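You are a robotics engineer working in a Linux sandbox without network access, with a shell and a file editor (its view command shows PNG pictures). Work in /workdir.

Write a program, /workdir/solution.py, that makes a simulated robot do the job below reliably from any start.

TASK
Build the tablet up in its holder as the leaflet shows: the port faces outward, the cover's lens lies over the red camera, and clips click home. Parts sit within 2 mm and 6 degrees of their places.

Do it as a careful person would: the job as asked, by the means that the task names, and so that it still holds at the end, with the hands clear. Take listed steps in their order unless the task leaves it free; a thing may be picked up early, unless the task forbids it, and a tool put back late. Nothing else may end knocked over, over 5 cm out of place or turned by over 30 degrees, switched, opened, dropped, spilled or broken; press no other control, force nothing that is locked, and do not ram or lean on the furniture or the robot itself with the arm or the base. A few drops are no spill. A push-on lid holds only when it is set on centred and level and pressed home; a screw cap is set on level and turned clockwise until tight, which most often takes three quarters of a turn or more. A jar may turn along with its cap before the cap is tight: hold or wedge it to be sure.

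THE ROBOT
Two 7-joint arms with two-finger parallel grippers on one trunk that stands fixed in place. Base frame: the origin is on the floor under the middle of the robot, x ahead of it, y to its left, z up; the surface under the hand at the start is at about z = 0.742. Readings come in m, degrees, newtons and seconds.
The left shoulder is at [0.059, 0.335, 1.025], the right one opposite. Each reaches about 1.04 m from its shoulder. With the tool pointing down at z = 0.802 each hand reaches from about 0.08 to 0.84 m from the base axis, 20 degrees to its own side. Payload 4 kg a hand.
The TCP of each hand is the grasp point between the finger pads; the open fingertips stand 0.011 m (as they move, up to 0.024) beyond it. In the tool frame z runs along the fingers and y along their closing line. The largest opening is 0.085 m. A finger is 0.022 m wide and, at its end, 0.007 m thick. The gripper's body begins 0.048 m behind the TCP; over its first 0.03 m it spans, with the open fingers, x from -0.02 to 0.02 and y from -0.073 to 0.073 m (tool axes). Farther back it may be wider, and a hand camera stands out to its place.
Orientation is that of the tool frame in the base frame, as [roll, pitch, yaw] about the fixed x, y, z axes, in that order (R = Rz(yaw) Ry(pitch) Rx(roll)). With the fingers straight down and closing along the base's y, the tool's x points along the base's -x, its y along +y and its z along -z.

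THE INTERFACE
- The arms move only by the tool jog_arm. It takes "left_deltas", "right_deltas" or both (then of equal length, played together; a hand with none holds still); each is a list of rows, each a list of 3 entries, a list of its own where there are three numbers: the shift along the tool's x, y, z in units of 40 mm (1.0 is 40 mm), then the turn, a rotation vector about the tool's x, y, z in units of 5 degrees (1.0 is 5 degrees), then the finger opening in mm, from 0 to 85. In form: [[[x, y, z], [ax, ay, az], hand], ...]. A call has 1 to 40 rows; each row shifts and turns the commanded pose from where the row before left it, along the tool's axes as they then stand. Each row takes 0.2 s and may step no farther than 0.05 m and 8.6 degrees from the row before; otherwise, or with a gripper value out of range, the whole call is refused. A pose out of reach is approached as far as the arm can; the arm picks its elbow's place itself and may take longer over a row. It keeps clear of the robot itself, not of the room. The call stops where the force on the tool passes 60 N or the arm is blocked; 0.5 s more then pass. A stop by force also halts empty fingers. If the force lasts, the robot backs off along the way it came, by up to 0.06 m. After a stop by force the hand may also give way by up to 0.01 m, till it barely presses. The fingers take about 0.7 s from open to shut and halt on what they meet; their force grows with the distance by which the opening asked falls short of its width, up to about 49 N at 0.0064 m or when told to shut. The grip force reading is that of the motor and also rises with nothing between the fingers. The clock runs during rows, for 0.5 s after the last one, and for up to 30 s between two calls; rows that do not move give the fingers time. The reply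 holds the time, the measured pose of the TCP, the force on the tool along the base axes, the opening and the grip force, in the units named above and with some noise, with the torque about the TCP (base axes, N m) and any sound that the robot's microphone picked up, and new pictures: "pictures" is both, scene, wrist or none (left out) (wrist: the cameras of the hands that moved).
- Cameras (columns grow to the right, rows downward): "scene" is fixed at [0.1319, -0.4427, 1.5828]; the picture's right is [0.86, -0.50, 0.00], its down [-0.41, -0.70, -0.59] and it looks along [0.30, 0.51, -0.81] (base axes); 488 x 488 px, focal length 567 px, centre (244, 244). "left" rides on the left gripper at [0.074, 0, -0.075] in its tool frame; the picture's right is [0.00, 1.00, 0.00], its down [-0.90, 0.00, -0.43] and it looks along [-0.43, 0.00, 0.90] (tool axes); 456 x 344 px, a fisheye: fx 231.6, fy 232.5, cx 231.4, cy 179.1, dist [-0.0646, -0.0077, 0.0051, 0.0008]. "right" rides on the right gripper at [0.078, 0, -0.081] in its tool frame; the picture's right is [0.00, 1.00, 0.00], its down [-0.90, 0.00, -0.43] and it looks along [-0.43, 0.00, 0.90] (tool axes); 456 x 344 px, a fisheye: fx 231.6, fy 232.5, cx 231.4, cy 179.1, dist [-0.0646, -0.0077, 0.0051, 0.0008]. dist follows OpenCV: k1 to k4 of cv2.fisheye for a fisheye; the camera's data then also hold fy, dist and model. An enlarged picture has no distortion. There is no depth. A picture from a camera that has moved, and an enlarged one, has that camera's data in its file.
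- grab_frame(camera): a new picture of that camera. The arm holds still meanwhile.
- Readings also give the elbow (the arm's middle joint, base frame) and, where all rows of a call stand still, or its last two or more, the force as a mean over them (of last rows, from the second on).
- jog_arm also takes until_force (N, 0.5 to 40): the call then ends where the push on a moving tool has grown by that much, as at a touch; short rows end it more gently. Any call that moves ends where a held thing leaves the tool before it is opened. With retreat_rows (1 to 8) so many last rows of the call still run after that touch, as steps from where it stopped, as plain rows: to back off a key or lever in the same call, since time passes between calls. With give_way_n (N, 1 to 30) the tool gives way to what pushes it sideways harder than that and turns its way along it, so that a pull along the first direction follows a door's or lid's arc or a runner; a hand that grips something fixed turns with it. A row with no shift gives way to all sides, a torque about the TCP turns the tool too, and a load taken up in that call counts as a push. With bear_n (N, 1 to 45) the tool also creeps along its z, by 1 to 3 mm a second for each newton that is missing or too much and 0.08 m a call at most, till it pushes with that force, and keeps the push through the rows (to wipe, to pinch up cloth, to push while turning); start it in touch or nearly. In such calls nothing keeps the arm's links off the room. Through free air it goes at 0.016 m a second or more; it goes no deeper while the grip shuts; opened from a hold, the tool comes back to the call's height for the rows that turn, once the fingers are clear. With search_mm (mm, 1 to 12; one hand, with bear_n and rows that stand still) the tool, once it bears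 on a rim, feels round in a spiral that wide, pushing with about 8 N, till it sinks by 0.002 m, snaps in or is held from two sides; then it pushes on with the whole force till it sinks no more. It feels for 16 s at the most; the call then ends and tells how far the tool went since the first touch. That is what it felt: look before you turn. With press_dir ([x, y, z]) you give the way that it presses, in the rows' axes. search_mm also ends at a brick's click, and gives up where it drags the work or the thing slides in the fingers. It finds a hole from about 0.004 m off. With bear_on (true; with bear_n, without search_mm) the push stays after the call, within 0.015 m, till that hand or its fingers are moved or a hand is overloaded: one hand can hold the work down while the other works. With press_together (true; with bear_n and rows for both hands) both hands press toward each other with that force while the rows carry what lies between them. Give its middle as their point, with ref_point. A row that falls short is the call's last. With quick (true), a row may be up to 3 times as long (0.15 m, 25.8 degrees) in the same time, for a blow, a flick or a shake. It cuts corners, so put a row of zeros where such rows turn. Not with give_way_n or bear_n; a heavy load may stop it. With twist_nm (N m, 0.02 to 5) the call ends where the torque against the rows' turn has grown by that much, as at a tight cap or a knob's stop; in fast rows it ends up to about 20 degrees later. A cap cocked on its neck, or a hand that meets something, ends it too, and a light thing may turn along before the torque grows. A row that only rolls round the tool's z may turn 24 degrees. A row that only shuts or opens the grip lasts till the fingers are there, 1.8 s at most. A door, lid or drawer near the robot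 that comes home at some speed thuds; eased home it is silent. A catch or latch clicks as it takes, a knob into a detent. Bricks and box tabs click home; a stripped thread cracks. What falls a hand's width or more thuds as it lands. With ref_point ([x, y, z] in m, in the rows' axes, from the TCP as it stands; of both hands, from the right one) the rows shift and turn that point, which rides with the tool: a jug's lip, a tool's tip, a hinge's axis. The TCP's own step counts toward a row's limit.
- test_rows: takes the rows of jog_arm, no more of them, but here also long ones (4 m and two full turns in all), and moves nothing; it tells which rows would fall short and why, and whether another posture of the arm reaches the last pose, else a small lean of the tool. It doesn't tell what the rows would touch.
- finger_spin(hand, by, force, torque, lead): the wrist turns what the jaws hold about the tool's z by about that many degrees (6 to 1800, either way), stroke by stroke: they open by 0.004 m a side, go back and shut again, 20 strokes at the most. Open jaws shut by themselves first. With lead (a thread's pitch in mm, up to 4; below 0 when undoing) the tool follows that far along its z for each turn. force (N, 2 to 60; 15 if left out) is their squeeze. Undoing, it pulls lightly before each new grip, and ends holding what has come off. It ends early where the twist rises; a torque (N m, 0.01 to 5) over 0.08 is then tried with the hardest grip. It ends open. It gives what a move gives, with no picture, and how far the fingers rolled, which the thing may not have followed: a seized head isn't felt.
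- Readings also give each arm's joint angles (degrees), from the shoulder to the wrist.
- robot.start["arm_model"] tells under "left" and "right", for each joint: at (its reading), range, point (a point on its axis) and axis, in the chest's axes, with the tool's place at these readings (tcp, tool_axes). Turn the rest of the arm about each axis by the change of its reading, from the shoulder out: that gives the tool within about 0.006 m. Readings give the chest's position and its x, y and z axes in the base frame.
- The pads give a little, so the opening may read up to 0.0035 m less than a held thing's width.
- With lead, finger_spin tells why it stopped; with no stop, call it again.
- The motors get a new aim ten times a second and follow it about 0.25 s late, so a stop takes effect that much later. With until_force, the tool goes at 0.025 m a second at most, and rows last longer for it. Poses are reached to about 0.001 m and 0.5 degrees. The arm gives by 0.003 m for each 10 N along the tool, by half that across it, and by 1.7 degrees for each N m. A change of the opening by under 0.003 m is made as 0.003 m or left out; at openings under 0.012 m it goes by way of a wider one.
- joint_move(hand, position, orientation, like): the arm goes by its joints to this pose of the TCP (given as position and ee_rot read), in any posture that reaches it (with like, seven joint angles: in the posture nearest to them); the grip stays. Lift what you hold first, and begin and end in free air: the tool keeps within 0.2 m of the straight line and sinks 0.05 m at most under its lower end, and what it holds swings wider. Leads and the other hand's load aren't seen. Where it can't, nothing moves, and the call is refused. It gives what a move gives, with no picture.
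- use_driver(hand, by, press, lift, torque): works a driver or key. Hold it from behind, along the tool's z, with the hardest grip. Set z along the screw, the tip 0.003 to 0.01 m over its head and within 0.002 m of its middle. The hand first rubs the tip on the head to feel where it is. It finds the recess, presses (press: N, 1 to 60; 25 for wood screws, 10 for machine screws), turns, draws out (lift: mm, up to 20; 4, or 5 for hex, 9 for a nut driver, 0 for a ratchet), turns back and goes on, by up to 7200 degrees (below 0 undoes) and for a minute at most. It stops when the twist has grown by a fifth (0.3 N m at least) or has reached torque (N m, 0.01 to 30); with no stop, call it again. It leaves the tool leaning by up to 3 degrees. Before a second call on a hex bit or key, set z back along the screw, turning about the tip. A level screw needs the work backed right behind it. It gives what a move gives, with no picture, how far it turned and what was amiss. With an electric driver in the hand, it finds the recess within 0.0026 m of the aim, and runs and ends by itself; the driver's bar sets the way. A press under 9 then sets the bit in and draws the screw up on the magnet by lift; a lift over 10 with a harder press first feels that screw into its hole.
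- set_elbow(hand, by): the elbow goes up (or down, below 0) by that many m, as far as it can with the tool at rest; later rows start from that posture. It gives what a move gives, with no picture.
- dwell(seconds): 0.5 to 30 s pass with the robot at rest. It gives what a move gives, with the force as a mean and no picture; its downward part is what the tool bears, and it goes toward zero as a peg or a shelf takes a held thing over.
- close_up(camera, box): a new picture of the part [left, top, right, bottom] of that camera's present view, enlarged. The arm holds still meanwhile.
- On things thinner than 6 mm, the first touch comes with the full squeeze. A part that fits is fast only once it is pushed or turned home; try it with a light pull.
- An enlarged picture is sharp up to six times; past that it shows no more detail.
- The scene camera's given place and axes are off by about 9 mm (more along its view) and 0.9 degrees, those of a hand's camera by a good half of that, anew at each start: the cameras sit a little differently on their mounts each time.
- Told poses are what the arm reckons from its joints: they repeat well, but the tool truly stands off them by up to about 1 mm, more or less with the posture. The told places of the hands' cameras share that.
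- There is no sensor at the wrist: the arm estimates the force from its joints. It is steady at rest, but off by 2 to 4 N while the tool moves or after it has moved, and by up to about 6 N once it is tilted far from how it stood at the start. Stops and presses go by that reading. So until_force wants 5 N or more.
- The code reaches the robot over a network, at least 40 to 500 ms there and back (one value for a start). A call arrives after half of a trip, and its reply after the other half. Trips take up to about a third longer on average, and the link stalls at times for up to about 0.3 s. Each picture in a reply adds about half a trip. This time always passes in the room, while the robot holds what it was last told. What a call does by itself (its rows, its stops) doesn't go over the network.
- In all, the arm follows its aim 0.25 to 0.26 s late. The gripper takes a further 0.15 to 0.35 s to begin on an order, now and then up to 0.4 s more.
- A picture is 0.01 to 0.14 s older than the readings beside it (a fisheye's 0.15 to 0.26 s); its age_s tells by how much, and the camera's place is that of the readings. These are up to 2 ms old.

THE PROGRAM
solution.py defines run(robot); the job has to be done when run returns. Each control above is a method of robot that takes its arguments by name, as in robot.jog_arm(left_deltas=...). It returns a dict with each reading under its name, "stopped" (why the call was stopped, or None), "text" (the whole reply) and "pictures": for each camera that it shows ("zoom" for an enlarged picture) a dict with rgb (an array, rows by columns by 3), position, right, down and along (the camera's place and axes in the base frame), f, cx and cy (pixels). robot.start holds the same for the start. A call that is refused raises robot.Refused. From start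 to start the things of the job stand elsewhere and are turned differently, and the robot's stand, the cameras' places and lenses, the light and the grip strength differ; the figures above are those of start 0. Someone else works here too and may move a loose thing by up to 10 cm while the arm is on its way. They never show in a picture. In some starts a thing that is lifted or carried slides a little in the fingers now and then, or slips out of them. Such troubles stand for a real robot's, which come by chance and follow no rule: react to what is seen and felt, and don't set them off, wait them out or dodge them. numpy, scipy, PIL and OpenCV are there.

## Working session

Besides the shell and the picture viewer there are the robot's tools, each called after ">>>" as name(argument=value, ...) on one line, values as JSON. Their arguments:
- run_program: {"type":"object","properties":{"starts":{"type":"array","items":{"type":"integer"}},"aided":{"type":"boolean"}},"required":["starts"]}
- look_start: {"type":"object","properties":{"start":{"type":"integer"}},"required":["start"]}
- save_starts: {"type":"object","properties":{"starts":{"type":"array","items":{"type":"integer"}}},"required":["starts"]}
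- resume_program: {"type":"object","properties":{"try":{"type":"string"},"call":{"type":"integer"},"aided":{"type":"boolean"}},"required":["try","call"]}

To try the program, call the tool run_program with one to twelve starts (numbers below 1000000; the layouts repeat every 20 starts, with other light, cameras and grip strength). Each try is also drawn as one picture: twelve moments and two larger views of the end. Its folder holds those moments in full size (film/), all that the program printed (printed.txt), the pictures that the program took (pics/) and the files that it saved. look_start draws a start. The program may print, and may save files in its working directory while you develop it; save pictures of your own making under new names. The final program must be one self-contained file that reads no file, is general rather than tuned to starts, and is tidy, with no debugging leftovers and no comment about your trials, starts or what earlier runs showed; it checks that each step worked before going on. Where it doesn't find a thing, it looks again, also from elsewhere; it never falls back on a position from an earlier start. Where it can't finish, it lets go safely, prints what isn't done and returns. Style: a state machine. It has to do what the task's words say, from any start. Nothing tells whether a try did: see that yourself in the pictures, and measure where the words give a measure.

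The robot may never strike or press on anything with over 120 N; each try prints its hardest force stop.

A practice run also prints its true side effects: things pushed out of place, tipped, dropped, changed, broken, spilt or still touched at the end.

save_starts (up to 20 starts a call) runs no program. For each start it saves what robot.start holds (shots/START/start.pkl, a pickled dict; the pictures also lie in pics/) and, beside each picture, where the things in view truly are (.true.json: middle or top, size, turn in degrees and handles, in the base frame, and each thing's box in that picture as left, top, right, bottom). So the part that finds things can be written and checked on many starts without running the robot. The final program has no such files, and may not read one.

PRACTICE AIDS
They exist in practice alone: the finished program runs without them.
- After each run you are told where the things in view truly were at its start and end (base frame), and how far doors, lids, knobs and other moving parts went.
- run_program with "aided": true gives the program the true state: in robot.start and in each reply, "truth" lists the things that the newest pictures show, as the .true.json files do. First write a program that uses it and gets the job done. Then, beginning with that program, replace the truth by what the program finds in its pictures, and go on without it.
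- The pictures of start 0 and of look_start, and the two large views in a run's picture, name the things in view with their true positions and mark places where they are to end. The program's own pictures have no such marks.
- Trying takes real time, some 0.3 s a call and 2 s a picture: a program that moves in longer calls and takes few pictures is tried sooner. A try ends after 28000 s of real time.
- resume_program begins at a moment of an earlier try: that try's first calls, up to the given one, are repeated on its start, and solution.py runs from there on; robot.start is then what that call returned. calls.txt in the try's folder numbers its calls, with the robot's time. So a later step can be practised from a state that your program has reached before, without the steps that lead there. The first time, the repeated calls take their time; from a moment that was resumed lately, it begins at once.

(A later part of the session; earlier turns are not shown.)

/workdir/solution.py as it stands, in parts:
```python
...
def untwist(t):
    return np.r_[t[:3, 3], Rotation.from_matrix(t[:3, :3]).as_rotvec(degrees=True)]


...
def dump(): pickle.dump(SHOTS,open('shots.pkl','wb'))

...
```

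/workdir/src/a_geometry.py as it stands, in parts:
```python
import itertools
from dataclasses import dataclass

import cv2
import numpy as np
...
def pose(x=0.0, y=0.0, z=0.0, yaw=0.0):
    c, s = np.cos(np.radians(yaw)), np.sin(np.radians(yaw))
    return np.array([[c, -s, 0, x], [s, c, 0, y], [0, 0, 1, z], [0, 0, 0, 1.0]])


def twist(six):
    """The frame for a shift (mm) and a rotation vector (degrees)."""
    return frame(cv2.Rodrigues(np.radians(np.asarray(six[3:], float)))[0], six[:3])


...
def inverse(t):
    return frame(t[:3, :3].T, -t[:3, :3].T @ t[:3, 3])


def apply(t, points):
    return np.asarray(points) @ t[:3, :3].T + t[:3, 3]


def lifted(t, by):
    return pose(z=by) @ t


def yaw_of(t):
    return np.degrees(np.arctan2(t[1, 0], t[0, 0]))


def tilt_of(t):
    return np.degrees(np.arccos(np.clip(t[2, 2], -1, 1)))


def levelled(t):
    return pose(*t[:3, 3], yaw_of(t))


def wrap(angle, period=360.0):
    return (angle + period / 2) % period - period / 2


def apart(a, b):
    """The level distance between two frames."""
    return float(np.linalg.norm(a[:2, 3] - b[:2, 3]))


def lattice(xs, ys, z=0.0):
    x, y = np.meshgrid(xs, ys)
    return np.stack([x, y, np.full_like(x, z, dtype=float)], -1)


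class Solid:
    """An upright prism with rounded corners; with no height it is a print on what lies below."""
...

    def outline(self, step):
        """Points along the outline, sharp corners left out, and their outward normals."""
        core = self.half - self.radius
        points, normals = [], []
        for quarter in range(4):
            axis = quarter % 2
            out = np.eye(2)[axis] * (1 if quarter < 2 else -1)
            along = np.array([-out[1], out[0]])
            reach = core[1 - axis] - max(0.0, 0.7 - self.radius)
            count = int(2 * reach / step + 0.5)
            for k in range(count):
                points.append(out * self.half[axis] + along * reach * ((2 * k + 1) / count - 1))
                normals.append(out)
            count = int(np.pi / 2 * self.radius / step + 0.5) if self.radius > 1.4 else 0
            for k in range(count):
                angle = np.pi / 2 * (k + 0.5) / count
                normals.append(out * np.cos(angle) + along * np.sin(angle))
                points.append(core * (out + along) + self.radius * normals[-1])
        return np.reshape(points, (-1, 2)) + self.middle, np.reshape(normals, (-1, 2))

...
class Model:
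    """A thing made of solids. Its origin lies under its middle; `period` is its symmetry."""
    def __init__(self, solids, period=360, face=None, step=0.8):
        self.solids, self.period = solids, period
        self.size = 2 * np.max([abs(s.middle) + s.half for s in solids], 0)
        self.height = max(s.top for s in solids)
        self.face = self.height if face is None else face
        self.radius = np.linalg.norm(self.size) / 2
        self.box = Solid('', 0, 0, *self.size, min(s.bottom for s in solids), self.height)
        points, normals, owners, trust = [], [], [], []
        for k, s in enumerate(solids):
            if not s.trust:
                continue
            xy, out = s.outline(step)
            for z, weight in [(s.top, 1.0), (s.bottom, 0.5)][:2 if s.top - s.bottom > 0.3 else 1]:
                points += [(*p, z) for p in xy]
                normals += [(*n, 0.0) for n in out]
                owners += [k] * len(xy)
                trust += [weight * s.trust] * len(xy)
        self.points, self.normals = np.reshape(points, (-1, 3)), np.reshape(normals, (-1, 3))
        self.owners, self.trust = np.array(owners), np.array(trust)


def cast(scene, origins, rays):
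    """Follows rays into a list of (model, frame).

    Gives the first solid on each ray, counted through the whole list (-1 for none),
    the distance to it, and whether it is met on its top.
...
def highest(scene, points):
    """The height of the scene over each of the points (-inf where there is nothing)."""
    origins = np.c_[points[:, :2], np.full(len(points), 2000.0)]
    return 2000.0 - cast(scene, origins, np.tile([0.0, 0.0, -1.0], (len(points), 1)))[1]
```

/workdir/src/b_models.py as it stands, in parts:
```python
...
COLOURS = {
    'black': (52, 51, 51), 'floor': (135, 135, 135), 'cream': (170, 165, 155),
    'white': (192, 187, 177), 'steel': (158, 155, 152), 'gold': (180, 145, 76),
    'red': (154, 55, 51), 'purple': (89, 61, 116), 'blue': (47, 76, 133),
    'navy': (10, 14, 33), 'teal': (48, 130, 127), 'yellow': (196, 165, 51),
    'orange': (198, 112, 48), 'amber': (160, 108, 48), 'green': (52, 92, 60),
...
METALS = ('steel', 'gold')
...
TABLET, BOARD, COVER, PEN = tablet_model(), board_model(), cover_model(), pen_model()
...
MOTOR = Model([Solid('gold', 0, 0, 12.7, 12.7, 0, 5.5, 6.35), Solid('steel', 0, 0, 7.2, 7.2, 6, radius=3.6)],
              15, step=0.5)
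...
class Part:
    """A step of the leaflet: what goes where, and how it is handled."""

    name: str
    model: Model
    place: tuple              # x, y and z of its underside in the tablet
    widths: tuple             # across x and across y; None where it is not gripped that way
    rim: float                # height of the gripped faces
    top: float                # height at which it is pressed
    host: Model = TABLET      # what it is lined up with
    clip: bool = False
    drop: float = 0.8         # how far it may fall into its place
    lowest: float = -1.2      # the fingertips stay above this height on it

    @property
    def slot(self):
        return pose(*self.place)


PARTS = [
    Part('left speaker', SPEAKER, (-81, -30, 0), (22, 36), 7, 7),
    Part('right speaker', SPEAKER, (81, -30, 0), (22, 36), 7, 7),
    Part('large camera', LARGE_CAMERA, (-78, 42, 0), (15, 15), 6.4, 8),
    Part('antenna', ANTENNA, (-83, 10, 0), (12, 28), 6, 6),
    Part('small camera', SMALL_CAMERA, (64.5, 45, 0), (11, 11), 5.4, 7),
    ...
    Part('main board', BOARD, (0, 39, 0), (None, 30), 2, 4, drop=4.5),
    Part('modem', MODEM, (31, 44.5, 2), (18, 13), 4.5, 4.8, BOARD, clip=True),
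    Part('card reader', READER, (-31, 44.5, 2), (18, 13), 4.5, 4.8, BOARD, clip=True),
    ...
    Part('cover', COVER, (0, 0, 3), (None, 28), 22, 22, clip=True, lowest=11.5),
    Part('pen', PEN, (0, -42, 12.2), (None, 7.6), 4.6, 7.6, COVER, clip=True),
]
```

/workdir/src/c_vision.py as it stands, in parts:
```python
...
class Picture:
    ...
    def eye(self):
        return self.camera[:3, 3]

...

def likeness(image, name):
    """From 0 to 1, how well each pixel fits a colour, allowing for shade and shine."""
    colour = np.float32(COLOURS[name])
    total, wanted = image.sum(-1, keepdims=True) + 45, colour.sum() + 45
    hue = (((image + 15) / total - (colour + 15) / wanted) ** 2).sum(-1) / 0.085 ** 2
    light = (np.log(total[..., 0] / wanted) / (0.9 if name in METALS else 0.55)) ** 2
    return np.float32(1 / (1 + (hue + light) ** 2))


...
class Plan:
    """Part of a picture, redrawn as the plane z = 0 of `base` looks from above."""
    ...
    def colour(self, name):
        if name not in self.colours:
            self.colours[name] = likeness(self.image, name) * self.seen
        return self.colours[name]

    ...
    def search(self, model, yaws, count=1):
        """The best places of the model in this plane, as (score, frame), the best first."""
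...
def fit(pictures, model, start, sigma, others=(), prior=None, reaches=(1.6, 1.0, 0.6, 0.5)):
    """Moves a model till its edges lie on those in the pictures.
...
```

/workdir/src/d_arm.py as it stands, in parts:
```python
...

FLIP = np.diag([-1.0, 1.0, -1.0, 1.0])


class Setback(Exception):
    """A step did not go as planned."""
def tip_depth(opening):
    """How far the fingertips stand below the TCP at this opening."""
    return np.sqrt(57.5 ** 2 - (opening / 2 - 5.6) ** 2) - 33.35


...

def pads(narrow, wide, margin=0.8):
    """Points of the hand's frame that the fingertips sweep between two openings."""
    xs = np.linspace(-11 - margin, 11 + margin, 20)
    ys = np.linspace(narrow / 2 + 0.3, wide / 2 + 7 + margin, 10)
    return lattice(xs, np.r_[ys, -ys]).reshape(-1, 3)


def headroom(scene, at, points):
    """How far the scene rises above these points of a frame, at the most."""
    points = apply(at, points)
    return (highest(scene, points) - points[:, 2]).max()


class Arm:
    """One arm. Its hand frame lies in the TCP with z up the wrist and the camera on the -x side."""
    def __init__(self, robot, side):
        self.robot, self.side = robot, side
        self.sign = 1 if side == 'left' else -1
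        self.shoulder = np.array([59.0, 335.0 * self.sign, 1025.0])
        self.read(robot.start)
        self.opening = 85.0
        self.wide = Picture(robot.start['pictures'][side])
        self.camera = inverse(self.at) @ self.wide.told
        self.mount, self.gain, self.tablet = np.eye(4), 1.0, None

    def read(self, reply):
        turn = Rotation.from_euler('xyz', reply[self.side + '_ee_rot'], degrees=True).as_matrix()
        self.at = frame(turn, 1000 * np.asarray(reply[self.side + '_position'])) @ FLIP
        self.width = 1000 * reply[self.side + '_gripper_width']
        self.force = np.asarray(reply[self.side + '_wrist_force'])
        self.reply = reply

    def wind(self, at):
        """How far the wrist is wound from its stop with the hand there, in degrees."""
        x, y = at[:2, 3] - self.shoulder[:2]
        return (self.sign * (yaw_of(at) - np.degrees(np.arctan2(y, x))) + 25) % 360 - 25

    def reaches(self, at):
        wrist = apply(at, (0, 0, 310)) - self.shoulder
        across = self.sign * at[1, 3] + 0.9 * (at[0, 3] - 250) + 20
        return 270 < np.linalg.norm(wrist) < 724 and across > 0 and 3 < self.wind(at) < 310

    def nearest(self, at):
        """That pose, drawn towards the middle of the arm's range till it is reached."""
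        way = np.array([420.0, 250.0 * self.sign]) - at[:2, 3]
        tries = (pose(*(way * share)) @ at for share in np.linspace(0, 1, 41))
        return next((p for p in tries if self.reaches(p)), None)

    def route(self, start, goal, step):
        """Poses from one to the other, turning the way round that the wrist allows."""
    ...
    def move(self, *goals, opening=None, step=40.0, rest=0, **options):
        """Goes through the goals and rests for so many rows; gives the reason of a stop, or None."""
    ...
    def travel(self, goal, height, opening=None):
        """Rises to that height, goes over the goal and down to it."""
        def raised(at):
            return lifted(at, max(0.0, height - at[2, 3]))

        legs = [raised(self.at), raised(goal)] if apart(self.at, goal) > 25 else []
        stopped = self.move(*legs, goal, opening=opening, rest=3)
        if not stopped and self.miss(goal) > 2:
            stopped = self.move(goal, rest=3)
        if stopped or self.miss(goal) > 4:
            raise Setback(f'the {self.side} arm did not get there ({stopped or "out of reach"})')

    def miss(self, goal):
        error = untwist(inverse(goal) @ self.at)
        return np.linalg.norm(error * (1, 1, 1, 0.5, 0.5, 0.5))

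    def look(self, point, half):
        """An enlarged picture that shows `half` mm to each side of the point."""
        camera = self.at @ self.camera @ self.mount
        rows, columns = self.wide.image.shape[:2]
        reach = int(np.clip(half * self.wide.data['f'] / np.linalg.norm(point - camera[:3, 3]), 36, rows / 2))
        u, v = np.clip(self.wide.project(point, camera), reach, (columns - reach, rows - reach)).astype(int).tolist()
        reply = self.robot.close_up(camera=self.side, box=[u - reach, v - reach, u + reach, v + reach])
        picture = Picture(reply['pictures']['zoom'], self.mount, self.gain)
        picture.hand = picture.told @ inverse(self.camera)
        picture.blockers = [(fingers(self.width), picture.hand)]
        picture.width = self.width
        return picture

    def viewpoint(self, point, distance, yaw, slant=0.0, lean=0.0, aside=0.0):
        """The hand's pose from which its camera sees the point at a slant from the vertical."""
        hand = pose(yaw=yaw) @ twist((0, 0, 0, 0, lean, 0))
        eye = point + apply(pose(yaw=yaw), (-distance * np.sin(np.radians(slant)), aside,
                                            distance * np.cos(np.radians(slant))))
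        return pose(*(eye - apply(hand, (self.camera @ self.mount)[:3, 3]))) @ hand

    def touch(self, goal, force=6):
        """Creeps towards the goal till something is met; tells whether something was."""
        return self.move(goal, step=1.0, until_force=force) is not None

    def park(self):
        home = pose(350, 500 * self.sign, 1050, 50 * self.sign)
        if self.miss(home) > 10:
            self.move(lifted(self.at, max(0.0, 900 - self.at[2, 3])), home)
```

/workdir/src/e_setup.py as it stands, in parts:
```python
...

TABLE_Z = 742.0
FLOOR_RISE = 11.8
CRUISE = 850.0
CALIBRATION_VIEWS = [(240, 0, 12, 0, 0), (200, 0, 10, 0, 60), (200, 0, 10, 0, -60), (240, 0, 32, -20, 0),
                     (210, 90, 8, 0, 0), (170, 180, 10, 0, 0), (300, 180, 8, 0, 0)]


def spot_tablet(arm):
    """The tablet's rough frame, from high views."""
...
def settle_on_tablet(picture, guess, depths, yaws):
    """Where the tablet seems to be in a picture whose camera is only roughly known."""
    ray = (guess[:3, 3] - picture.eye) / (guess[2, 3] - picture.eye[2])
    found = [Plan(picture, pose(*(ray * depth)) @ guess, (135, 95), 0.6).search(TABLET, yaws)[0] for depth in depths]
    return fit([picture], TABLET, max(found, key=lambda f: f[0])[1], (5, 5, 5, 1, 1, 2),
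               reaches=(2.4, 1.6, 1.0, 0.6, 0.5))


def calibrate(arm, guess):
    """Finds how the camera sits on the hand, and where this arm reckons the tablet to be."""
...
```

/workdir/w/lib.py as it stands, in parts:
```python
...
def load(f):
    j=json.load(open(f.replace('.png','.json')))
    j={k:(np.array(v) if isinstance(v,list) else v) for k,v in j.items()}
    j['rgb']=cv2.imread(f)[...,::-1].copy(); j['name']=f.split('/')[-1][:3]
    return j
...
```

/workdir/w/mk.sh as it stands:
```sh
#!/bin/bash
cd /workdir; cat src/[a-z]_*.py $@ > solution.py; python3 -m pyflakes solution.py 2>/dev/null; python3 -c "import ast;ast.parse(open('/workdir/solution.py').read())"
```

```bash
cd /workdir && cp -r src w/src_old && python3 - <<'EOF'
import re
def sub(f,a,b,cnt=1):
    s=open(f).read(); assert a in s,(f,a); open(f,'w').write(s.replace(a,b,cnt))
f='src/a_geometry.py'
sub(f,"from dataclasses import dataclass\n","from dataclasses import dataclass\nfrom enum import Enum, auto\n")
sub(f,'''    def outline(self, step):''','''    def moved(self, x, y, z):
        return Solid(self.colour, *(self.middle + (x, y)), *(2 * self.half), self.bottom + z, self.top + z,
                     self.radius, self.trust)

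    def outline(self, step):''')
sub(f,'''        self.owners, self.trust = np.array(owners), np.array(trust)
''','''        self.owners, self.trust = np.array(owners), np.array(trust)

    def footprint(self, margin, step):
        """Points that cover the model's underside and a margin round it."""
        reach = self.size / 2 + margin
        return lattice(*(np.linspace(-r, r, int(2 * r / step) + 2) for r in reach)).reshape(-1, 3)
''')
f='src/b_models.py'
sub(f,"    host: Model = TABLET      # what it is lined up with\n","")
s=open(f).read()
s=s.replace(", BOARD, clip=True",", clip=True").replace(", COVER, clip=True",", clip=True")
s+='''

def assembly(parts):
    """The tablet with these parts in their places."""
    return Model(TABLET.solids + [s.moved(*p.place) for p in parts for s in p.model.solids], face=0.5, step=1.2)
'''
open(f,'w').write(s)

f='src/c_vision.py'
sub(f,'''def likeness(image, name):
    """From 0 to 1, how well each pixel fits a colour, allowing for shade and shine."""
    colour = np.float32(COLOURS[name])
''','''def likeness(image, colour, shiny=False):
    """From 0 to 1, how well each pixel fits a colour, allowing for shade and shine."""
    colour = np.float32(colour)
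''')
sub(f,"(0.9 if name in METALS else 0.55)","(0.9 if shiny else 0.55)")
sub(f,"likeness(self.image, name) * self.seen","likeness(self.image, COLOURS[name], name in METALS) * self.seen")
open(f,'a').write('''

def along_ray(picture, at, rise):
    """The frame that looks the same in the picture but lies higher by `rise`."""
    ray = at[:3, 3] - picture.eye
    return pose(*(ray * rise / ray[2])) @ at


def scan(picture, model, middle, half, count=1, finer=1.0):
    """The likeliest places of a model that lies, turned any way, on the level of `middle`."""
    length = model.size.max()
    density = finer * (1.4 if length < 40 else 0.8 if length < 150 else 0.5)
    yaws = np.arange(0, model.period, min(15, np.degrees(6 / density / length)))
    return Plan(picture, pose(*middle[:2], middle[2] + model.face), half, density).search(model, yaws, count)


def pinpoint(picture, model, guess, rises=(0,)):
    """The best match of a model close to a guess, as (score, frame)."""
    density = min(4, 160 / model.size.max())
    found = [Plan(picture, lifted(along_ray(picture, guess, rise), model.face), model.size / 2 + 8, density)
             .search(model, np.arange(-4, 5) * min(2.5, 80 / model.size.max()))[0] for rise in rises]
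    return max(found, key=lambda f: f[0])


def fit_freely(pictures, model, guess, others):
    """Like `fit`, for a thing that may be propped up at one side or end."""
    at, support = fit(pictures, model, guess, (3, 3, 3, 3, 3, 5), others)
    best = support + 0.08
    for drop, axis in itertools.product((3, -3, 6, -6), (0, 1)):
        angle = np.degrees(2 * drop / model.size[1 - axis])
        if best < 0.85 and abs(angle) < 30:
            start = guess @ twist(np.eye(6)[3 + axis] * angle)
            trial = fit(pictures, model, start, (3, 3, 4, 4, 4, 5), others, reaches=(2.4, 1.6, 1.0, 0.6, 0.5))
            if trial[1] > best:
                (at, support), best = trial, trial[1]
    return at, support
''')

f='src/d_arm.py'
sub(f,'''FLIP = np.diag([-1.0, 1.0, -1.0, 1.0])
''','''TABLE_Z = 742.0
FLOOR_RISE = 11.8         # of the frame's floor over the mat
CRUISE = 850.0
LEAFLET_GAP, LEAFLET_LEAN = 150.0, 0.3
FLIP = np.diag([-1.0, 1.0, -1.0, 1.0])
HULL = np.array([(x, side * y, z) for side in (-1, 1) for x, y, z in
                 ((12, 35, -22), (-12, 35, -22), (22, 62, 48), (-22, 62, 48), (-105, 22, 70), (50, 30, 130))])
''')
sub(f,'''def pads(narrow, wide, margin=0.8):
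    """Points of the hand's frame that the fingertips sweep between two openings."""
    xs = np.linspace(-11 - margin, 11 + margin, 20)
    ys = np.linspace(narrow / 2 + 0.3, wide / 2 + 7 + margin, 10)
    return lattice(xs, np.r_[ys, -ys]).reshape(-1, 3)
''','''def pads(narrow, wide):
    """Points of the hand's frame that the undersides of the fingers sweep between two openings."""
    across = np.r_[np.linspace(narrow / 2 + 0.3, wide / 2 + 8.3, 9), wide / 2 + 12, wide / 2 + 16]
    rise = np.r_[np.zeros(9), 8, 14] - tip_depth(narrow)
    return np.array([(x, side * y, z) for x in np.linspace(-11.8, 11.8, 17)
                     for side in (-1, 1) for y, z in zip(across, rise)])
''')
sub(f,'''        self.read(robot.start)
        self.opening = 85.0
''','''        self.opening, self.clicks = 85.0, 0
        self.read(robot.start)
''')
sub(f,'''        self.force = np.asarray(reply[self.side + '_wrist_force'])
        self.reply = reply
''','''        self.squeeze = reply[self.side + '_gripper_force']
        heard = ' '.join(line for line in reply.get('text', '').splitlines() if line.startswith('heard'))
        self.clicks += 'snap' in heard or 'click' in heard
        self.reply = reply

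    def holds(self, width):
        return self.squeeze > 6 and -3.5 < self.width - width < 2
''')
sub(f,'''    def nearest(self, at):''','''    def exposure(self, at):
        """How far the hand there reaches into the room where the leaflets may stand."""
        if self.tablet is None:
            return 0.0
        x, _, z = apply(at, HULL).T
        return max(0.0, (x - LEAFLET_LEAN * (z - TABLE_Z)).max() - self.tablet[0, 3] - LEAFLET_GAP)

    def nearest(self, at):''')
sub(f,'''        """Rises to that height, goes over the goal and down to it."""
        def raised(at):
            return lifted(at, max(0.0, height - at[2, 3]))

        legs = [raised(self.at), raised(goal)] if apart(self.at, goal) > 25 else []
        stopped = self.move(*legs, goal, opening=opening, rest=3)
''','''        """Rises to that height, goes over the goal and down to it, turning clear of the leaflets."""
        if goal is None:
            raise Setback(f'the {self.side} arm does not reach that far')
        legs = []
        if apart(self.at, goal) > 25 or abs(self.wind(goal) - self.wind(self.at)) > 20:
            legs = [lifted(at, max(0.0, height - at[2, 3])) for at in (self.at, goal)]
            if max(map(self.exposure, self.route(*legs, 40))) > max(map(self.exposure, legs)) + 1:
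                legs[1:1] = [pose(min(0.0, self.tablet[0, 3] + 50 - at[0, 3])) @ at for at in legs]
        stopped = self.move(*legs, goal, opening=opening, rest=3)
''')
sub(f,"        picture.width = self.width\n","")
sub(f,'''    def touch(self, goal, force=6):''','''    def overlook(self, point, distance, yaw):
        """A pose in reach for looking down on the point, turned near to yaw and clear of the leaflets."""
        views = [(0.004 * abs(turn) + 0.03 * slant, self.viewpoint(point, distance, yaw + turn, slant))
                 for turn in range(-180, 180, 15) for slant in (4, 15, 27, 38)]
        views = [(cost + 0.1 * self.exposure(at), at) for cost, at in views if self.reaches(at)]
        return min(views, key=lambda view: view[0])[1] if views else None

    def touch(self, goal, force=6):''')
f='src/e_setup.py'
sub(f,'''TABLE_Z = 742.0
FLOOR_RISE = 11.8
CRUISE = 850.0
''','')
sub(f,'''    ray = (guess[:3, 3] - picture.eye) / (guess[2, 3] - picture.eye[2])
    found = [Plan(picture, pose(*(ray * depth)) @ guess, (135, 95), 0.6).search(TABLET, yaws)[0] for depth in depths]
''','''    found = [Plan(picture, along_ray(picture, guess, depth), (135, 95), 0.6).search(TABLET, yaws)[0]
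             for depth in depths]
''')
EOF
cat > src/f_grips.py <<'EOF'


# --------------------------------------------------------------------- grips

SPREAD = 5.5              # the fingers come down this much wider than the part
CHAMFER = 1.5             # of the fingertips
PITCH = 25.0              # a thin plate is taken with the corners of the fingertips
FINGER_HALF = 11.0


def release(width):
    """The opening that lets go of a part."""
    return max(width + 3.5, 13.0)


class Bench:
    """A map of the table with a cell for each millimetre: 0 is bare mat, 1 is taken or unseen."""

    def __init__(self):
        self.busy = np.ones((1600, 1100), np.float32)
        self.mat = None

    def cells(self, points):
        x, y = np.clip(np.round(points[..., :2]) + (0, 800), 0, (1099, 1599)).astype(int).reshape(-1, 2).T
        return y, x

    def note(self, picture, middle, half):
        plan = Plan(picture, pose(*np.round(middle[:2]), TABLE_Z + 3), half, 1.0)
        if self.mat is None:
            self.mat = np.median(plan.image[plan.seen], 0)
        busy = (np.linalg.norm(plan.edges, axis=2) ** 2 + 1 - likeness(plan.image, self.mat)) / 2
        grid = apply(plan.base, lattice(*(np.arange(-n, n + 1) for n in plan.counts)))
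        self.busy[self.cells(grid[plan.seen])] = busy[plan.seen]

    def clear(self, model, at):
        self.busy[self.cells(apply(at, model.footprint(4, 0.6)))] = 0

    def clutter(self, points):
        return float(self.busy[self.cells(points)].mean())


@dataclass
class Grip:
    """A way of taking a part from where it lies."""

    arm: Arm
    source: np.ndarray        # the part's frame, of those that its symmetry allows
    hand: np.ndarray          # where the hand closes
    width: float
    room: float               # between the fingertips and the ground
    bite: float               # how far the flats of the pads overlap the part
    direct: bool              # whether the part can go into its place as held
    cost: float = 0.0

    @property
    def pitched(self):
        return tilt_of(self.hand) > PITCH / 2

    def covers(self, points):
        """The share of the points that lie under the open fingertips."""
        x, y, _ = abs(apply(inverse(self.hand), points)).T
        return np.mean((x < FINGER_HALF + 2) & (y < self.width / 2 + 12) & (y > self.width / 2))


def clearance_needed(part, built, held, width):
    """How high over its place the part still is when the fingers that hold it meet something."""
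    return headroom([(built, np.eye(4))], part.slot @ inverse(held), pads(width, release(width)))


def possible_grips(part, at, arms, built):
    """The grips that the known surroundings and the arms' reach allow."""
    model, tablet = part.model, arms[0].tablet
    mat = tablet[2, 3] - FLOOR_RISE
    lowest = apply(at, model.footprint(0, 1000))[:, 2].min()
    surface = lowest if lowest < mat + 1.5 else mat
    for axis, flip, step, pitch, turn in itertools.product(
            [k for k in (0, 1) if part.widths[k]], (0, 180), range(-2, 3), (0, PITCH) if part.rim < 3 else (0,),
            range(0, 360, max(45, model.period))):
        source = at @ pose(yaw=turn)
        spot = source @ pose(yaw=90 - 90 * axis + flip) @ pose(step * max(2.5, model.size[1 - axis] / 10))
        rims = apply(spot, [(0, side * part.widths[axis] / 2, part.rim) for side in (-1, 1)])
        width, base = np.linalg.norm(rims[0, :2] - rims[1, :2]), rims[:, 2].min() - part.rim
        hand = (pose(*rims[:, :2].mean(0), base, yaw_of(spot)) @ twist((0, 0, 0, 0, pitch, 0))
                @ pose(-FINGER_HALF if pitch else 0, 0, tip_depth(width)))
        ground = max(surface - base, headroom([(built, tablet)], hand, pads(width, width + SPREAD)))
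        deepest = max(part.lowest, ground + (0 if pitch else 0.4))
        needed = clearance_needed(part, built, inverse(hand) @ source, width) - part.drop + 0.6
        chamfer = CHAMFER * (np.cos(np.radians(pitch)) - np.sin(np.radians(pitch)))
        for arm, (direct, rise) in itertools.product(arms, ((True, max(deepest, needed)), (False, deepest))):
            closing, bite = lifted(hand, rise), part.rim - rise - chamfer
            stops = [closing] + [arm.tablet @ part.slot @ inverse(source) @ closing] * direct
            if bite > 0 and all(arm.reaches(lifted(stop, up)) for stop in stops for up in (0, 50)):
                cost = (4 * max(0.0, 0.9 - bite) - min(bite, 2.5) + 0.2 * abs(step) + 0.02 * width + 0.02 * pitch
                        + 3 * (not direct) + 0.05 * sum(map(arm.exposure, stops))
                        + np.mean([arm.wind(stop) + apart(stop, pose(*arm.shoulder)) for stop in stops]) / 500)
                yield Grip(arm, source, closing, width, rise - ground, bite, direct, cost)
EOF
cat > src/g_job.py <<'EOF'


# ------------------------------------------------------------------- the job

SURVEY_TILES = [[(365, 100), (615, 100), (615, 300), (365, 300)],
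                [(340, 30), (590, 70), (640, 230), (590, 400), (340, 400), (340, 220)]]
STANDOFF = 1.5            # of a clip that has not clicked
MAX_SETBACKS = 12         # for each part
MAX_SURVEYS = 3           # for each part


class State(Enum):
    SET_UP = auto()
    CHOOSE = auto()
    SURVEY = auto()
    FIND = auto()
    APPROACH = auto()
    PICK = auto()
    CARRY = auto()
    SEAT = auto()
    SET_ASIDE = auto()
    CHECK = auto()
    PRESS = auto()
    INSPECT = auto()
    RECOVER = auto()
    FINISH = auto()
    DONE = auto()


class Job:
    """The state machine: each state is the method of that name, which returns the next state."""

    def __init__(self, robot):
        self.arms = [Arm(robot, 'left'), Arm(robot, 'right')]
        self.arm = self.arms[0]
        self.bench, self.views = Bench(), []
        self.done, self.built, self.inspections = [], assembly([]), 0
        self.begin(PARTS[0])

    def begin(self, part):
        self.part = part
        self.at, self.picture = None, None      # where the part was last seen, and in what
        self.grip, self.held = None, None       # `held` is the part's frame in the hand's
        self.leads, self.failed_grips = [], []
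        self.setbacks, self.surveys, self.clicks = 0, 0, 0

    def step(self, state):
        return getattr(self, state.name.lower())()

    def after_setback(self, state, reason):
        print(f'{self.part.name}, {state.name.lower()}: {reason}')
        self.setbacks += 1
        if state is State.FINISH:
            return State.DONE
        if self.setbacks > MAX_SETBACKS + 2:
            return State.FINISH
        return State.RECOVER if self.views else State.SET_UP

    # What the states share.

    @property
    def mat_level(self):
        return self.arm.tablet[2, 3] - FLOOR_RISE

    @property
    def scene(self):
        return [(self.built, self.arm.tablet)]

    @property
    def enough(self):
        """The share of its edges that confirm the part; the pen is round and shiny and shows fewer."""
        return 0.3 if self.part.model is PEN else 0.45

    def use(self, arm):
        """Gets the other arm out of the way."""
        for other in self.arms:
            if other is not arm:
                other.park()
        self.arm = arm
        return arm

    def middle(self, at):
        return apply(at, (0, 0, self.part.model.face / 2))

    def resting(self, at):
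        """That frame, level and let down on to the mat or the tablet."""
        under = highest(self.scene, apply(at, self.part.model.footprint(0, 4)))
        return pose(*at[:2, 3], np.median(np.maximum(under, self.mat_level)), yaw_of(at))

    def best_grip(self, at, arms):
        def cost(grip):
            points = apply(grip.hand, pads(grip.width + 5, grip.width + 3))
            return (grip.cost + 6 * self.bench.clutter(points) + 0.2 * (grip.arm is not self.arm)
                    + 5 * sum(failed.covers(points) for failed in self.failed_grips))

        return min(possible_grips(self.part, at, arms, self.built), key=cost, default=None)

    def gather_leads(self, views):
        """Places in these pictures that look like the part, the likeliest first."""
        model, found, leads = self.part.model, [], []
        for picture, middle, half in views:
            found += scan(picture, model, middle, half, count=3)
        taken = [self.arm.tablet @ part.slot for part in self.done if part.model is model]
        for score, at in sorted(found, key=lambda f: -f[0]):
            in_tablet = highest(self.scene, at[None, :3, 3])[0] > self.mat_level
            if score > 0.1 and all(apart(at, other) > 8 for other in leads + taken) and (self.at is not None
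                                                                                         or not in_tablet):
                leads.append(at)
        return [self.resting(at) for at in leads]

    def examine(self, lead, yaw):
        """Looks down on a place; tells whether the part is there, and notes just where."""
        model, arm = self.part.model, self.arm
        half, middle = model.radius + 16, self.middle(lead)
        arm.travel(arm.overlook(middle, max(165, 2.1 * half), yaw), CRUISE)
        self.picture = picture = arm.look(middle, half)
        self.bench.note(picture, middle, half)
        rises = (0, 6) if model.radius > 30 else (0,)
        found = [scan(picture, model, along_ray(picture, lead, rise)[:3, 3], half, finer=1.5)[0] for rise in rises]
        score, at = pinpoint(picture, model, max(found, key=lambda f: f[0])[1], (-3, 0, 3) if rises[1:] else rises)
        at, support = fit_freely([picture], model, at, self.scene)
        taken = any(apart(at, arm.tablet @ part.slot) < 4 for part in self.done if part.model is model)
        if score < 0.25 or support < self.enough + 0.1 or taken:
            return False
        self.at = at
        return True

    def tablet_in(self, picture, others):
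        """The tablet's frame as that picture has it, so that the camera's errors cancel."""
        at, support = fit([picture], self.built, self.arm.tablet, (1, 1, 0.1, 0.05, 0.05, 0.2), others)
        return at if support > 0.3 else self.arm.tablet

    def in_place(self, part, at, tablet):
        error = inverse(tablet @ part.slot) @ at
        return apart(error, pose()) < 1.6 and (part.model is MOTOR or abs(wrap(yaw_of(error), part.model.period)) < 4.5)

    def carry_height(self):
        """The height of the TCP that takes the held part just over everything, and higher off the mat."""
        tablet = self.arm.tablet
        clear = max(self.mat_level + COVER.height + 8, tablet[2, 3] + self.built.height + 8)
        if abs(self.arm.at[1, 3] - tablet[1, 3]) > 330:
            clear += 25
        lowest = apply(self.arm.at @ self.held, self.part.model.footprint(0, 1000))[:, 2].min()
        return self.arm.at[2, 3] + clear - lowest

    def still_held(self):
        if not self.arm.holds(self.grip.width):
            raise Setback('it slipped out of the fingers')

    def let_go(self):
        """Opens the fingers where they are and lifts them off."""
        arm = self.arm
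        self.at, self.held = arm.at @ self.held, None
        arm.move(opening=release(self.grip.width), rest=4)
        arm.move(lifted(arm.at, 12), lifted(arm.at, 30), step=12)

    # The states.

    def set_up(self):
        guess = None
        for arm in self.arms:
            self.use(arm)
            calibrate(arm, spot_tablet(arm) if guess is None else guess)
            guess = arm.tablet
        self.take_views(SURVEY_TILES[0], 8)
        return State.CHOOSE

    def take_views(self, tiles, yaw):
        views = []
        for arm in sorted(self.arms, key=lambda a: a is not self.arm):
            self.use(arm)
            for x, y in tiles:
                middle = np.array([x, y * arm.sign, self.mat_level])
                arm.travel(arm.nearest(arm.viewpoint(middle, 310, yaw * arm.sign, 8)), CRUISE, opening=85)
                views.append((arm.look(middle, 140), middle, 150))
                self.bench.note(*views[-1])
        self.views = views

    def choose(self):
        todo = [part for part in PARTS if part not in self.done]
        if not todo:
            return State.FINISH
        if todo[0].model is COVER and self.part is not todo[0] and self.inspections < 3:
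            return State.INSPECT
        self.begin(todo[0])
        self.leads = self.gather_leads(self.views)[:3]
        return State.FIND

    def survey(self):
        """Looks over the whole table again, each time from other places."""
        self.surveys += 1
        if self.surveys > MAX_SURVEYS:
            print(f'{self.part.name}: not found')
            return State.FINISH
        self.take_views(SURVEY_TILES[self.surveys % 2], 8 + 25 * self.surveys)
        self.at = self.arm.tablet if self.at is None else self.at
        self.leads = self.gather_leads(self.views)[:5]
        return State.FIND

    def find(self):
        """Follows the leads; where the first one fails, it looks round it before going on."""
        looked_round = False
        while self.leads:
            lead = self.leads.pop(0)
            grip = self.best_grip(lead, self.arms)
            arm = self.use(grip.arm if grip else min(self.arms, key=lambda a: apart(lead, pose(*a.shoulder))))
            yaw = yaw_of(grip.hand) if grip else 45 * arm.sign
            if arm.overlook(self.middle(lead), 300, yaw) is None:
                continue
            if self.examine(lead, yaw):
                return State.APPROACH
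            if not looked_round:
                looked_round, half = True, 110 + self.part.model.radius
                arm.travel(arm.overlook(lead[:3, 3], 300, yaw), CRUISE)
                view = arm.look(lead[:3, 3], half), lead[:3, 3], half
                self.leads[:0] = self.gather_leads([view])[:2]
        return State.SURVEY

    def approach(self):
        """Hovers over the grip; the view from there, with the one from above, gives height and tilt."""
        model, pictures = self.part.model, [self.picture]
        for _ in range(3):
            grip = self.best_grip(self.at, self.arms)
            if grip is None:
                raise Setback('there is no room for the fingers')
            if self.grip and len(pictures) > 1 and grip.arm is self.arm and self.arm.miss(lifted(grip.hand, 26)) < 12:
                break
            self.grip, arm = grip, self.use(grip.arm)
            arm.travel(lifted(grip.hand, 26), CRUISE - 30, opening=grip.width + SPREAD)
            pictures[1:] = [arm.look(self.middle(self.at), model.radius + 8)]
            at, support = fit_freely(pictures, model, self.at, self.scene)
            if support < self.enough - 0.1:
                raise Setback('it is no longer where it was seen')
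            rise = np.ptp(apply(at, model.footprint(0, 1000))[:, 2])
            self.at = at if rise > 2.2 else levelled(at)
        self.grip = grip
        return State.PICK

    def pick(self):
        """Feels for the ground beside the part, closes at the planned height and lifts."""
        grip, arm = self.grip, self.use(self.grip.arm)
        self.failed_grips.append(grip)
        hand, source = grip.hand, grip.source
        arm.travel(lifted(hand, grip.bite + 4), CRUISE - 30, opening=grip.width + SPREAD)
        shorter = tip_depth(grip.width) - tip_depth(grip.width + SPREAD)
        depth = grip.room + shorter + 2.5 if grip.room < 3 else 0
        if arm.touch(lifted(hand, -depth)):
            error = arm.at[2, 3] + shorter + grip.room - hand[2, 3]
            if error < 1.2:
                hand, source = lifted(hand, error), lifted(source, error)
            elif error - grip.room < grip.bite - 0.5:
                hand = lifted(hand, max(0.0, error - grip.room + 0.3))
            else:
                raise Setback('a finger met something beside it')
        arm.move(lifted(hand, -1.5 if grip.pitched and grip.room < 0.5 else 0), rest=1)
        arm.move(opening=grip.width - (2 if grip.pitched else 5), rest=5)
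        self.held = inverse(arm.at) @ source
        if not arm.holds(grip.width):
            self.let_go()
            raise Setback('the fingers did not close on it')
        arm.move(lifted(arm.at, 4), pose(z=self.carry_height() - arm.at[2, 3]) @ arm.at, step=10)
        self.still_held()
        self.failed_grips.pop()
        self.bench.clear(self.part.model, source)
        return State.CARRY if grip.direct else State.SET_ASIDE

    def carry(self):
        arm = self.arm
        hover = arm.tablet @ lifted(self.part.slot, 12) @ inverse(self.held)
        arm.travel(hover, self.carry_height())
        self.still_held()
        return State.SEAT

    def sight_held(self):
        """Measures how the part lies in the fingers, and gives the tablet's frame from the same picture."""
        arm, model = self.arm, self.part.model
        picture = arm.look(self.middle(arm.at @ self.held), model.radius + 22)
        expected = picture.hand @ self.held
        at, support = fit([picture], model, expected, (1.5, 1.5, model.radius / 60, 0.7, 0.7, 2), self.scene)
        if support < 0.65:
            start = expected @ inverse(levelled(expected)) @ pinpoint(picture, model, levelled(expected))[1]
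            slid, better = fit_freely([picture], model, start, self.scene)
            if better > support + 0.15:
                at, support = slid, better
        if support < self.enough - 0.1:
            raise Setback('it does not lie right in the fingers')
        self.held = inverse(picture.hand) @ at
        return self.tablet_in(picture, [(model, at)])

    def seat(self):
        """Lines the part up with its place, lowers it till it rests and lets go."""
        arm, part = self.arm, self.part
        self.clicks = arm.clicks
        for attempt in range(3):
            tablet = self.sight_held()
            goal = tablet @ part.slot @ inverse(self.held)
            rests = max(clearance_needed(part, self.built, self.held, self.grip.width), STANDOFF * part.clip, 0)
            if rests > max(part.drop, STANDOFF) + 1.2 or not arm.reaches(goal):
                raise Setback('it cannot be set in as it is held')
            arm.move(lifted(goal, 9), rest=2)
            arm.move(lifted(goal, max(rests + 3.5, 7.5 * (part.model is BOARD))), rest=2)
            touched = arm.touch(lifted(goal, -4))
            self.still_held()
            gap = arm.at[2, 3] - goal[2, 3]
            if touched and (gap < rests + 0.9 or arm.clicks > self.clicks or attempt == 2 and gap < rests + 4):
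                self.let_go()
                return State.CHECK
            arm.move(lifted(arm.at, 6), rest=3)
        raise Setback('it did not come to rest in its place')

    def set_aside(self):
        """Puts the part down on bare mat in reach of both arms, to take it anew."""
        arm, tablet = self.arm, self.arm.tablet
        part_at, area = arm.at @ self.held, self.part.model.footprint(14, 4)
        lowest = apply(part_at, self.part.model.footprint(0, 1000))[:, 2].min()
        moves = [pose(x, y, self.mat_level, turn) @ pose(*-part_at[:2, 3], -lowest)
                 for x in np.arange(310, tablet[0, 3] + 1, 15) for y in range(-240, 241, 15)
                 for turn in range(0, 360, 45)]

        def cost(move):
            return (self.bench.clutter(apply(move @ part_at, area)) + abs(wrap(yaw_of(move))) / 30000
                    + apart(move @ part_at, pose(tablet[0, 3] - 140, tablet[1, 3] / 2)) / 4000)

        goal = next(move @ arm.at for move in sorted(moves, key=cost) if arm.reaches(move @ arm.at))
        arm.travel(lifted(goal, 8), self.carry_height())
        self.still_held()
        arm.touch(lifted(goal, -4))
        self.let_go()
        self.leads.insert(0, self.resting(self.at))
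        self.setbacks += 1
        return State.FIND if self.setbacks <= MAX_SETBACKS else State.FINISH

    def check(self):
        """Looks from above whether the part lies in its place; if not, it is taken again."""
        part, arm = self.part, self.arm
        if not self.examine(arm.tablet @ part.slot, yaw_of(arm.at)):
            raise Setback('it is not seen in its place')
        if not self.in_place(part, self.at, self.tablet_in(self.picture, [(part.model, self.at)])):
            raise Setback('it lies off its place')
        return State.PRESS

    def press(self):
        """Feels with shut fingers that the part lies flat; a clip is pushed till it clicks."""
        part, arm = self.part, self.arm
        middle = apply(arm.tablet @ part.slot, (0, 0, part.top + tip_depth(0)))
        turns = sorted(range(-180, 180, 90), key=lambda turn: abs(wrap(yaw_of(arm.tablet) + turn - yaw_of(arm.at))))
        top = next((at for at in (pose(*middle, yaw_of(arm.tablet) + turn) for turn in turns) if arm.reaches(at)), None)
        if top is None:
            self.use(self.arms[arm is self.arms[0]])
            return State.PRESS
        arm.travel(lifted(top, 6), top[2, 3] + 25, opening=0)
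        if not arm.touch(lifted(top, -2.5)):
            raise Setback('it is not felt in its place')
        for force in (15, 30, 45) if part.clip else (10,):
            if arm.clicks > self.clicks if part.clip else arm.at[2, 3] - top[2, 3] < 0.7:
                break
            arm.move(rest=6, bear_n=force)
        gap = arm.at[2, 3] - top[2, 3]
        arm.move(lifted(top, 35))
        if not (arm.clicks > self.clicks or gap < (0.4 if part.clip else 0.9)):
            raise Setback('it did not go home')
        self.done.append(part)
        self.built = assembly(self.done)
        return State.CHOOSE

    def inspect(self):
        """Before the cover hides them, sees that all parts are still in their places."""
        self.inspections += 1
        arm = self.use(min(self.arms, key=lambda a: apart(a.tablet, pose(*a.shoulder))))
        pictures = {}
        for x in (-70, 0, 70):
            middle = apply(arm.tablet, (x, 0, 0))
            arm.travel(arm.overlook(middle, 190, 45 * arm.sign), CRUISE, opening=85)
            picture = arm.look(middle, 85)
            pictures[x] = picture, self.tablet_in(picture, [])
        for part in self.done:
            picture, tablet = pictures[min(pictures, key=lambda x: abs(x - part.place[0]))]
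            rest = [other for other in self.done if other is not part]
            at, support = fit([picture], part.model, tablet @ part.slot, (1.5, 1.5, 0.1, 1, 1, 3),
                              [(assembly(rest), tablet)])
            if support < 0.4 or not self.in_place(part, at, tablet):
                print(f'{part.name}: no longer seen in its place')
                self.done, self.built = rest, assembly(rest)
                self.begin(part)
                self.at, self.clicks = tablet @ part.slot, arm.clicks
                return State.CHECK
        self.begin(next(part for part in PARTS if part not in self.done))
        return State.CHOOSE

    def recover(self):
        """Gets the hand free and empty, and takes up the trail of the part again."""
        arm = self.arm
        if self.held is not None and arm.holds(self.grip.width):
            arm.move(lifted(arm.at, max(0.0, self.carry_height() - arm.at[2, 3])), step=10)
            return State.SET_ASIDE
        if self.held is not None:
            self.at, self.held = arm.at @ self.held, None
        arm.move(lifted(arm.at, max(0.0, CRUISE - 30 - arm.at[2, 3])), step=20)
        if self.at is not None:
            self.leads.insert(0, self.resting(self.at))
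        return State.FIND if self.setbacks <= MAX_SETBACKS else State.FINISH

    def finish(self):
        """Lets down whatever is still held and takes the hands away."""
        arm = self.arm
        if self.held is not None:
            arm.touch(lifted(arm.at, self.mat_level - 4 - (arm.at @ self.held)[2, 3]))
            self.let_go()
        for arm in self.arms:
            arm.park()
        return State.DONE


def run(robot):
    job, state = Job(robot), State.SET_UP
    while state is not State.DONE:
        try:
            state = job.step(state)
        except (Setback, robot.Refused) as reason:
            state = job.after_setback(state, reason)
    missing = [part.name for part in PARTS if part not in job.done]
    print('Not done: ' + ', '.join(missing) if missing else 'The tablet is built.')
EOF
grep -n "heard" runs/014_start3/calls.txt | head -3; python3 - <<'EOF'
import pickle
s=pickle.load(open('/workdir/shots/0/start.pkl','rb')); print(s.keys()); print(s.get('text'))
EOF
```

```text
dict_keys(['stopped', 'text', 'time', 'left_position', 'left_ee_rot', 'left_wrist_force', 'left_ft_torque', 'left_gripper_width', 'left_gripper_force', 'left_joint angles', 'left_elbow', 'right_position', 'right_ee_rot', 'right_wrist_force', 'right_ft_torque', 'right_gripper_width', 'right_gripper_force', 'right_joint angles', 'right_elbow', 'chest position', 'chest axes', 'pictures', 'arm_model'])
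time: 0.0
left_position: [0.5067, 0.1982, 0.9923]
left_ee_rot: [180.0, 0.0, -180.0]
left_wrist_force: [0.0, 0.0, 0.0]
left_ft_torque: [0.0, 0.0, 0.0]
left_gripper_width: 0.0853
left_gripper_force: 0.1
left_joint angles: [-5.9, 28.0, -34.7, 85.3, 16.4, 71.8, 149.2]
left_elbow: [0.2532, 0.3569, 1.3978]
right_position: [0.5228, -0.3283, 0.9956]
right_ee_rot: [180.0, 0.1, 179.9]
right_wrist_force: [0.0, 0.0, 0.0]
right_ft_torque: [0.0, 0.0, 0.0]
right_gripper_width: 0.0853
right_gripper_force: 0.1
right_joint angles: [-34.0, 34.5, -57.8, 85.1, 29.6, 76.6, 154.0]
right_elbow: [0.2491, -0.4681, 1.375]
chest position: [-0.0, 0.0001, 1.0247]
chest axes: [[1.0, 0.0, 0.0], [0.0, 1.0, 0.0], [0.0, 0.0, 1.0]]
```

```bash
cd /workdir && cat > w/devtools.py <<'EOF'


import pickle, time
np.set_printoptions(suppress=True,precision=2,linewidth=170)
class Rec:
    def __init__(s,robot):
        s.r=robot; s.start=robot.start; s.Refused=robot.Refused; s.n=0; s.t=0
    def __getattr__(s,name):
        f=getattr(s.r,name)
        def g(**kw):
            r=f(**kw); s.n+=1; s.t=r.get('time',s.t)
            if s.n==2 or (name=='close_up' and not hasattr(Rec,'k')): Rec.k=1; print(list(r.keys()))
            for l in r['text'].split('\n'):
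                if l.startswith('heard'): print('   [%d] %s'%(s.n,l[:200]), r.get('heard'))
            if r.get('stopped') and 'as much as was asked' not in r['stopped']: print('   [%d] STOP %s'%(s.n,r['stopped'][:200]))
            return r
        return g
SHOTS=[]; PICS={}; JOB=[]; DEPTH=[0]; WINDS=[]
def NAME(m):
    n=next((k for k,v in globals().items() if v is m),None)
    return n or [PARTS.index(p) for p in getattr(m,'parts',[])]
_assembly=assembly
def assembly(parts):
    m=_assembly(parts); m.parts=list(parts); return m
def pic_id(pic):
    if not hasattr(pic,'id'):
        pic.id=len(PICS)
        PICS[pic.id]=dict(data={k:v for k,v in pic.data.items() if k!='rgb'},png=cv2.imencode('.png',pic.data['rgb'][...,::-1])[1],camera=pic.camera,gain=pic.gain,hand=getattr(pic,'hand',None),width=getattr(pic,'width',None))
    return pic.id
def shot(tag,pics,model,at,others=(),start=None):
    SHOTS.append(dict(tag=tag,pics=[pic_id(p) for p in pics],at=at,start=start,model=NAME(model),others=[(NAME(m),a) for m,a in others]))
    return len(SHOTS)-1
_look=Arm.look
def look(self,point,half):
    p=_look(self,point,half); p.width=self.width; pic_id(p); return p
Arm.look=look
_read=Arm.read
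def read(self,reply):
    _read(self,reply)
    if hasattr(self,'shoulder'): WINDS.append((self.sign,self.wind(self.at),tilt_of(self.at),*self.at[:3,3],*reply[self.side+'_joint angles']))
Arm.read=read
_touch=Arm.touch
def touch(self,goal,force=6):
    r=_touch(self,goal,force); print('     touch',r,untwist(inverse(levelled(goal))@levelled(self.at))[[0,1,2,5]],'z %.1f'%self.at[2,3],self.reply[self.side+'_wrist_force']); return r
Arm.touch=touch
_move=Arm.move
def move(self,*g,**k):
    r=_move(self,*g,**k)
    if 'bear_n' in k: print('     bear',k['bear_n'],'z %.1f'%self.at[2,3],self.reply[self.side+'_wrist_force'])
    elif not g and 'opening' in k: print('     fingers %.1f -> %.1f, %.0f N'%(k['opening'],self.width,self.squeeze),self.reply[self.side+'_wrist_force'])
    return r
Arm.move=move
def logged(name):
    f=globals()[name]
    def g(pictures,model,start,*a,**k):
        DEPTH[0]+=1
        try: at,q=f(pictures,model,start,*a,**k)
        finally: DEPTH[0]-=1
        if not DEPTH[0]:
            others=k.get('others',(a[1] if len(a)>1 else ()) if name=='fit' else a[0])
            i=shot(JOB[0].state_name+' '+JOB[0].part.name,pictures,model,at,others,start); n=NAME(model)
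            print('     #%d %s %s q=%.2f'%(i,name,n if isinstance(n,str) else 'built',q),at[:3,3],'yaw %.1f tilt %.1f'%(yaw_of(at),tilt_of(at)),'d',untwist(inverse(start)@at))
        return at,q
    globals()[name]=g
logged('fit'); logged('fit_freely')
_pinpoint=pinpoint
def pinpoint(*a):
    r=_pinpoint(*a); print('     pinpoint %.2f'%r[0]); return r
_inplace=Job.in_place
def in_place(self,part,at,tablet):
    print('     offset',part.name,untwist(inverse(tablet@part.slot)@at)); return _inplace(self,part,at,tablet)
Job.in_place=in_place
_gather=Job.gather_leads
def gather(self,views):
    r=_gather(self,views); print('     leads',[(*a[:3,3].round().tolist(),round(yaw_of(a))) for a in r[:5]]); return r
Job.gather_leads=gather
_step=Job.step
def step(self,state):
    JOB[:]=[self]; self.state_name=state.name; R=self.arms[0].robot
    print('%s %s [call %d, %.0f s, cpu %.0f]'%(state.name,self.part.name,R.n,R.t,time.process_time()))
    if state is State.PICK:
        g=self.grip; print('     grip',g.arm.side,'hand',g.hand[:3,3],'yaw %.0f'%yaw_of(g.hand),'rel',untwist(inverse(g.source)@g.hand),'w %.1f room %.1f bite %.1f'%(g.width,g.room,g.bite),g.direct,'cost %.2f'%g.cost,'expo %.0f'%g.arm.exposure(g.hand))
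    r=_step(self,state)
    if state is State.SET_UP:
        for a in self.arms: print(a.side,a.tablet[:3,3],yaw_of(a.tablet),untwist(a.mount),a.gain)
    return r
Job.step=step
_run=run
def run(robot):
    try: _run(Rec(robot))
    finally:
        j=JOB[0]
        pickle.dump(dict(shots=SHOTS,pics=PICS,winds=WINDS,busy=np.uint8(j.bench.busy*255),views=[(p.id,m,h) for p,m,h in j.views],cal={a.side:dict(mount=a.mount,gain=a.gain,tablet=a.tablet,camera=a.camera) for a in j.arms}),open('log.pkl','wb'))
EOF
python3 - <<'EOF'
import json
names=set()
for k in range(20):
    for c in ('scene','left','right'):
        for t in json.load(open(f'/workdir/shots/{k}/pics/000_{c}.true.json'))['things']: names.add(t['name'])
print(names)
print(json.load(open(f'/workdir/shots/0/pics/000_scene.true.json')).keys())
EOF
ls w/*.pkl; w/mk.sh w/devtools.py; wc solution.py
```

```text
{'large camera', 'small camera', 'tablet battery', 'modem module', 'card reader', 'battery bridge', 'antenna block', 'tablet main board', 'vibration motor', 'shield can', 'charging port board', 'tablet back cover', 'tablet pen', 'tablet speaker'}
dict_keys(['time_s', 'things'])
w/cal0.pkl
w/cal0r.pkl
w/cal18.pkl
w/cals.pkl
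 1421  8377 69244 solution.py
```

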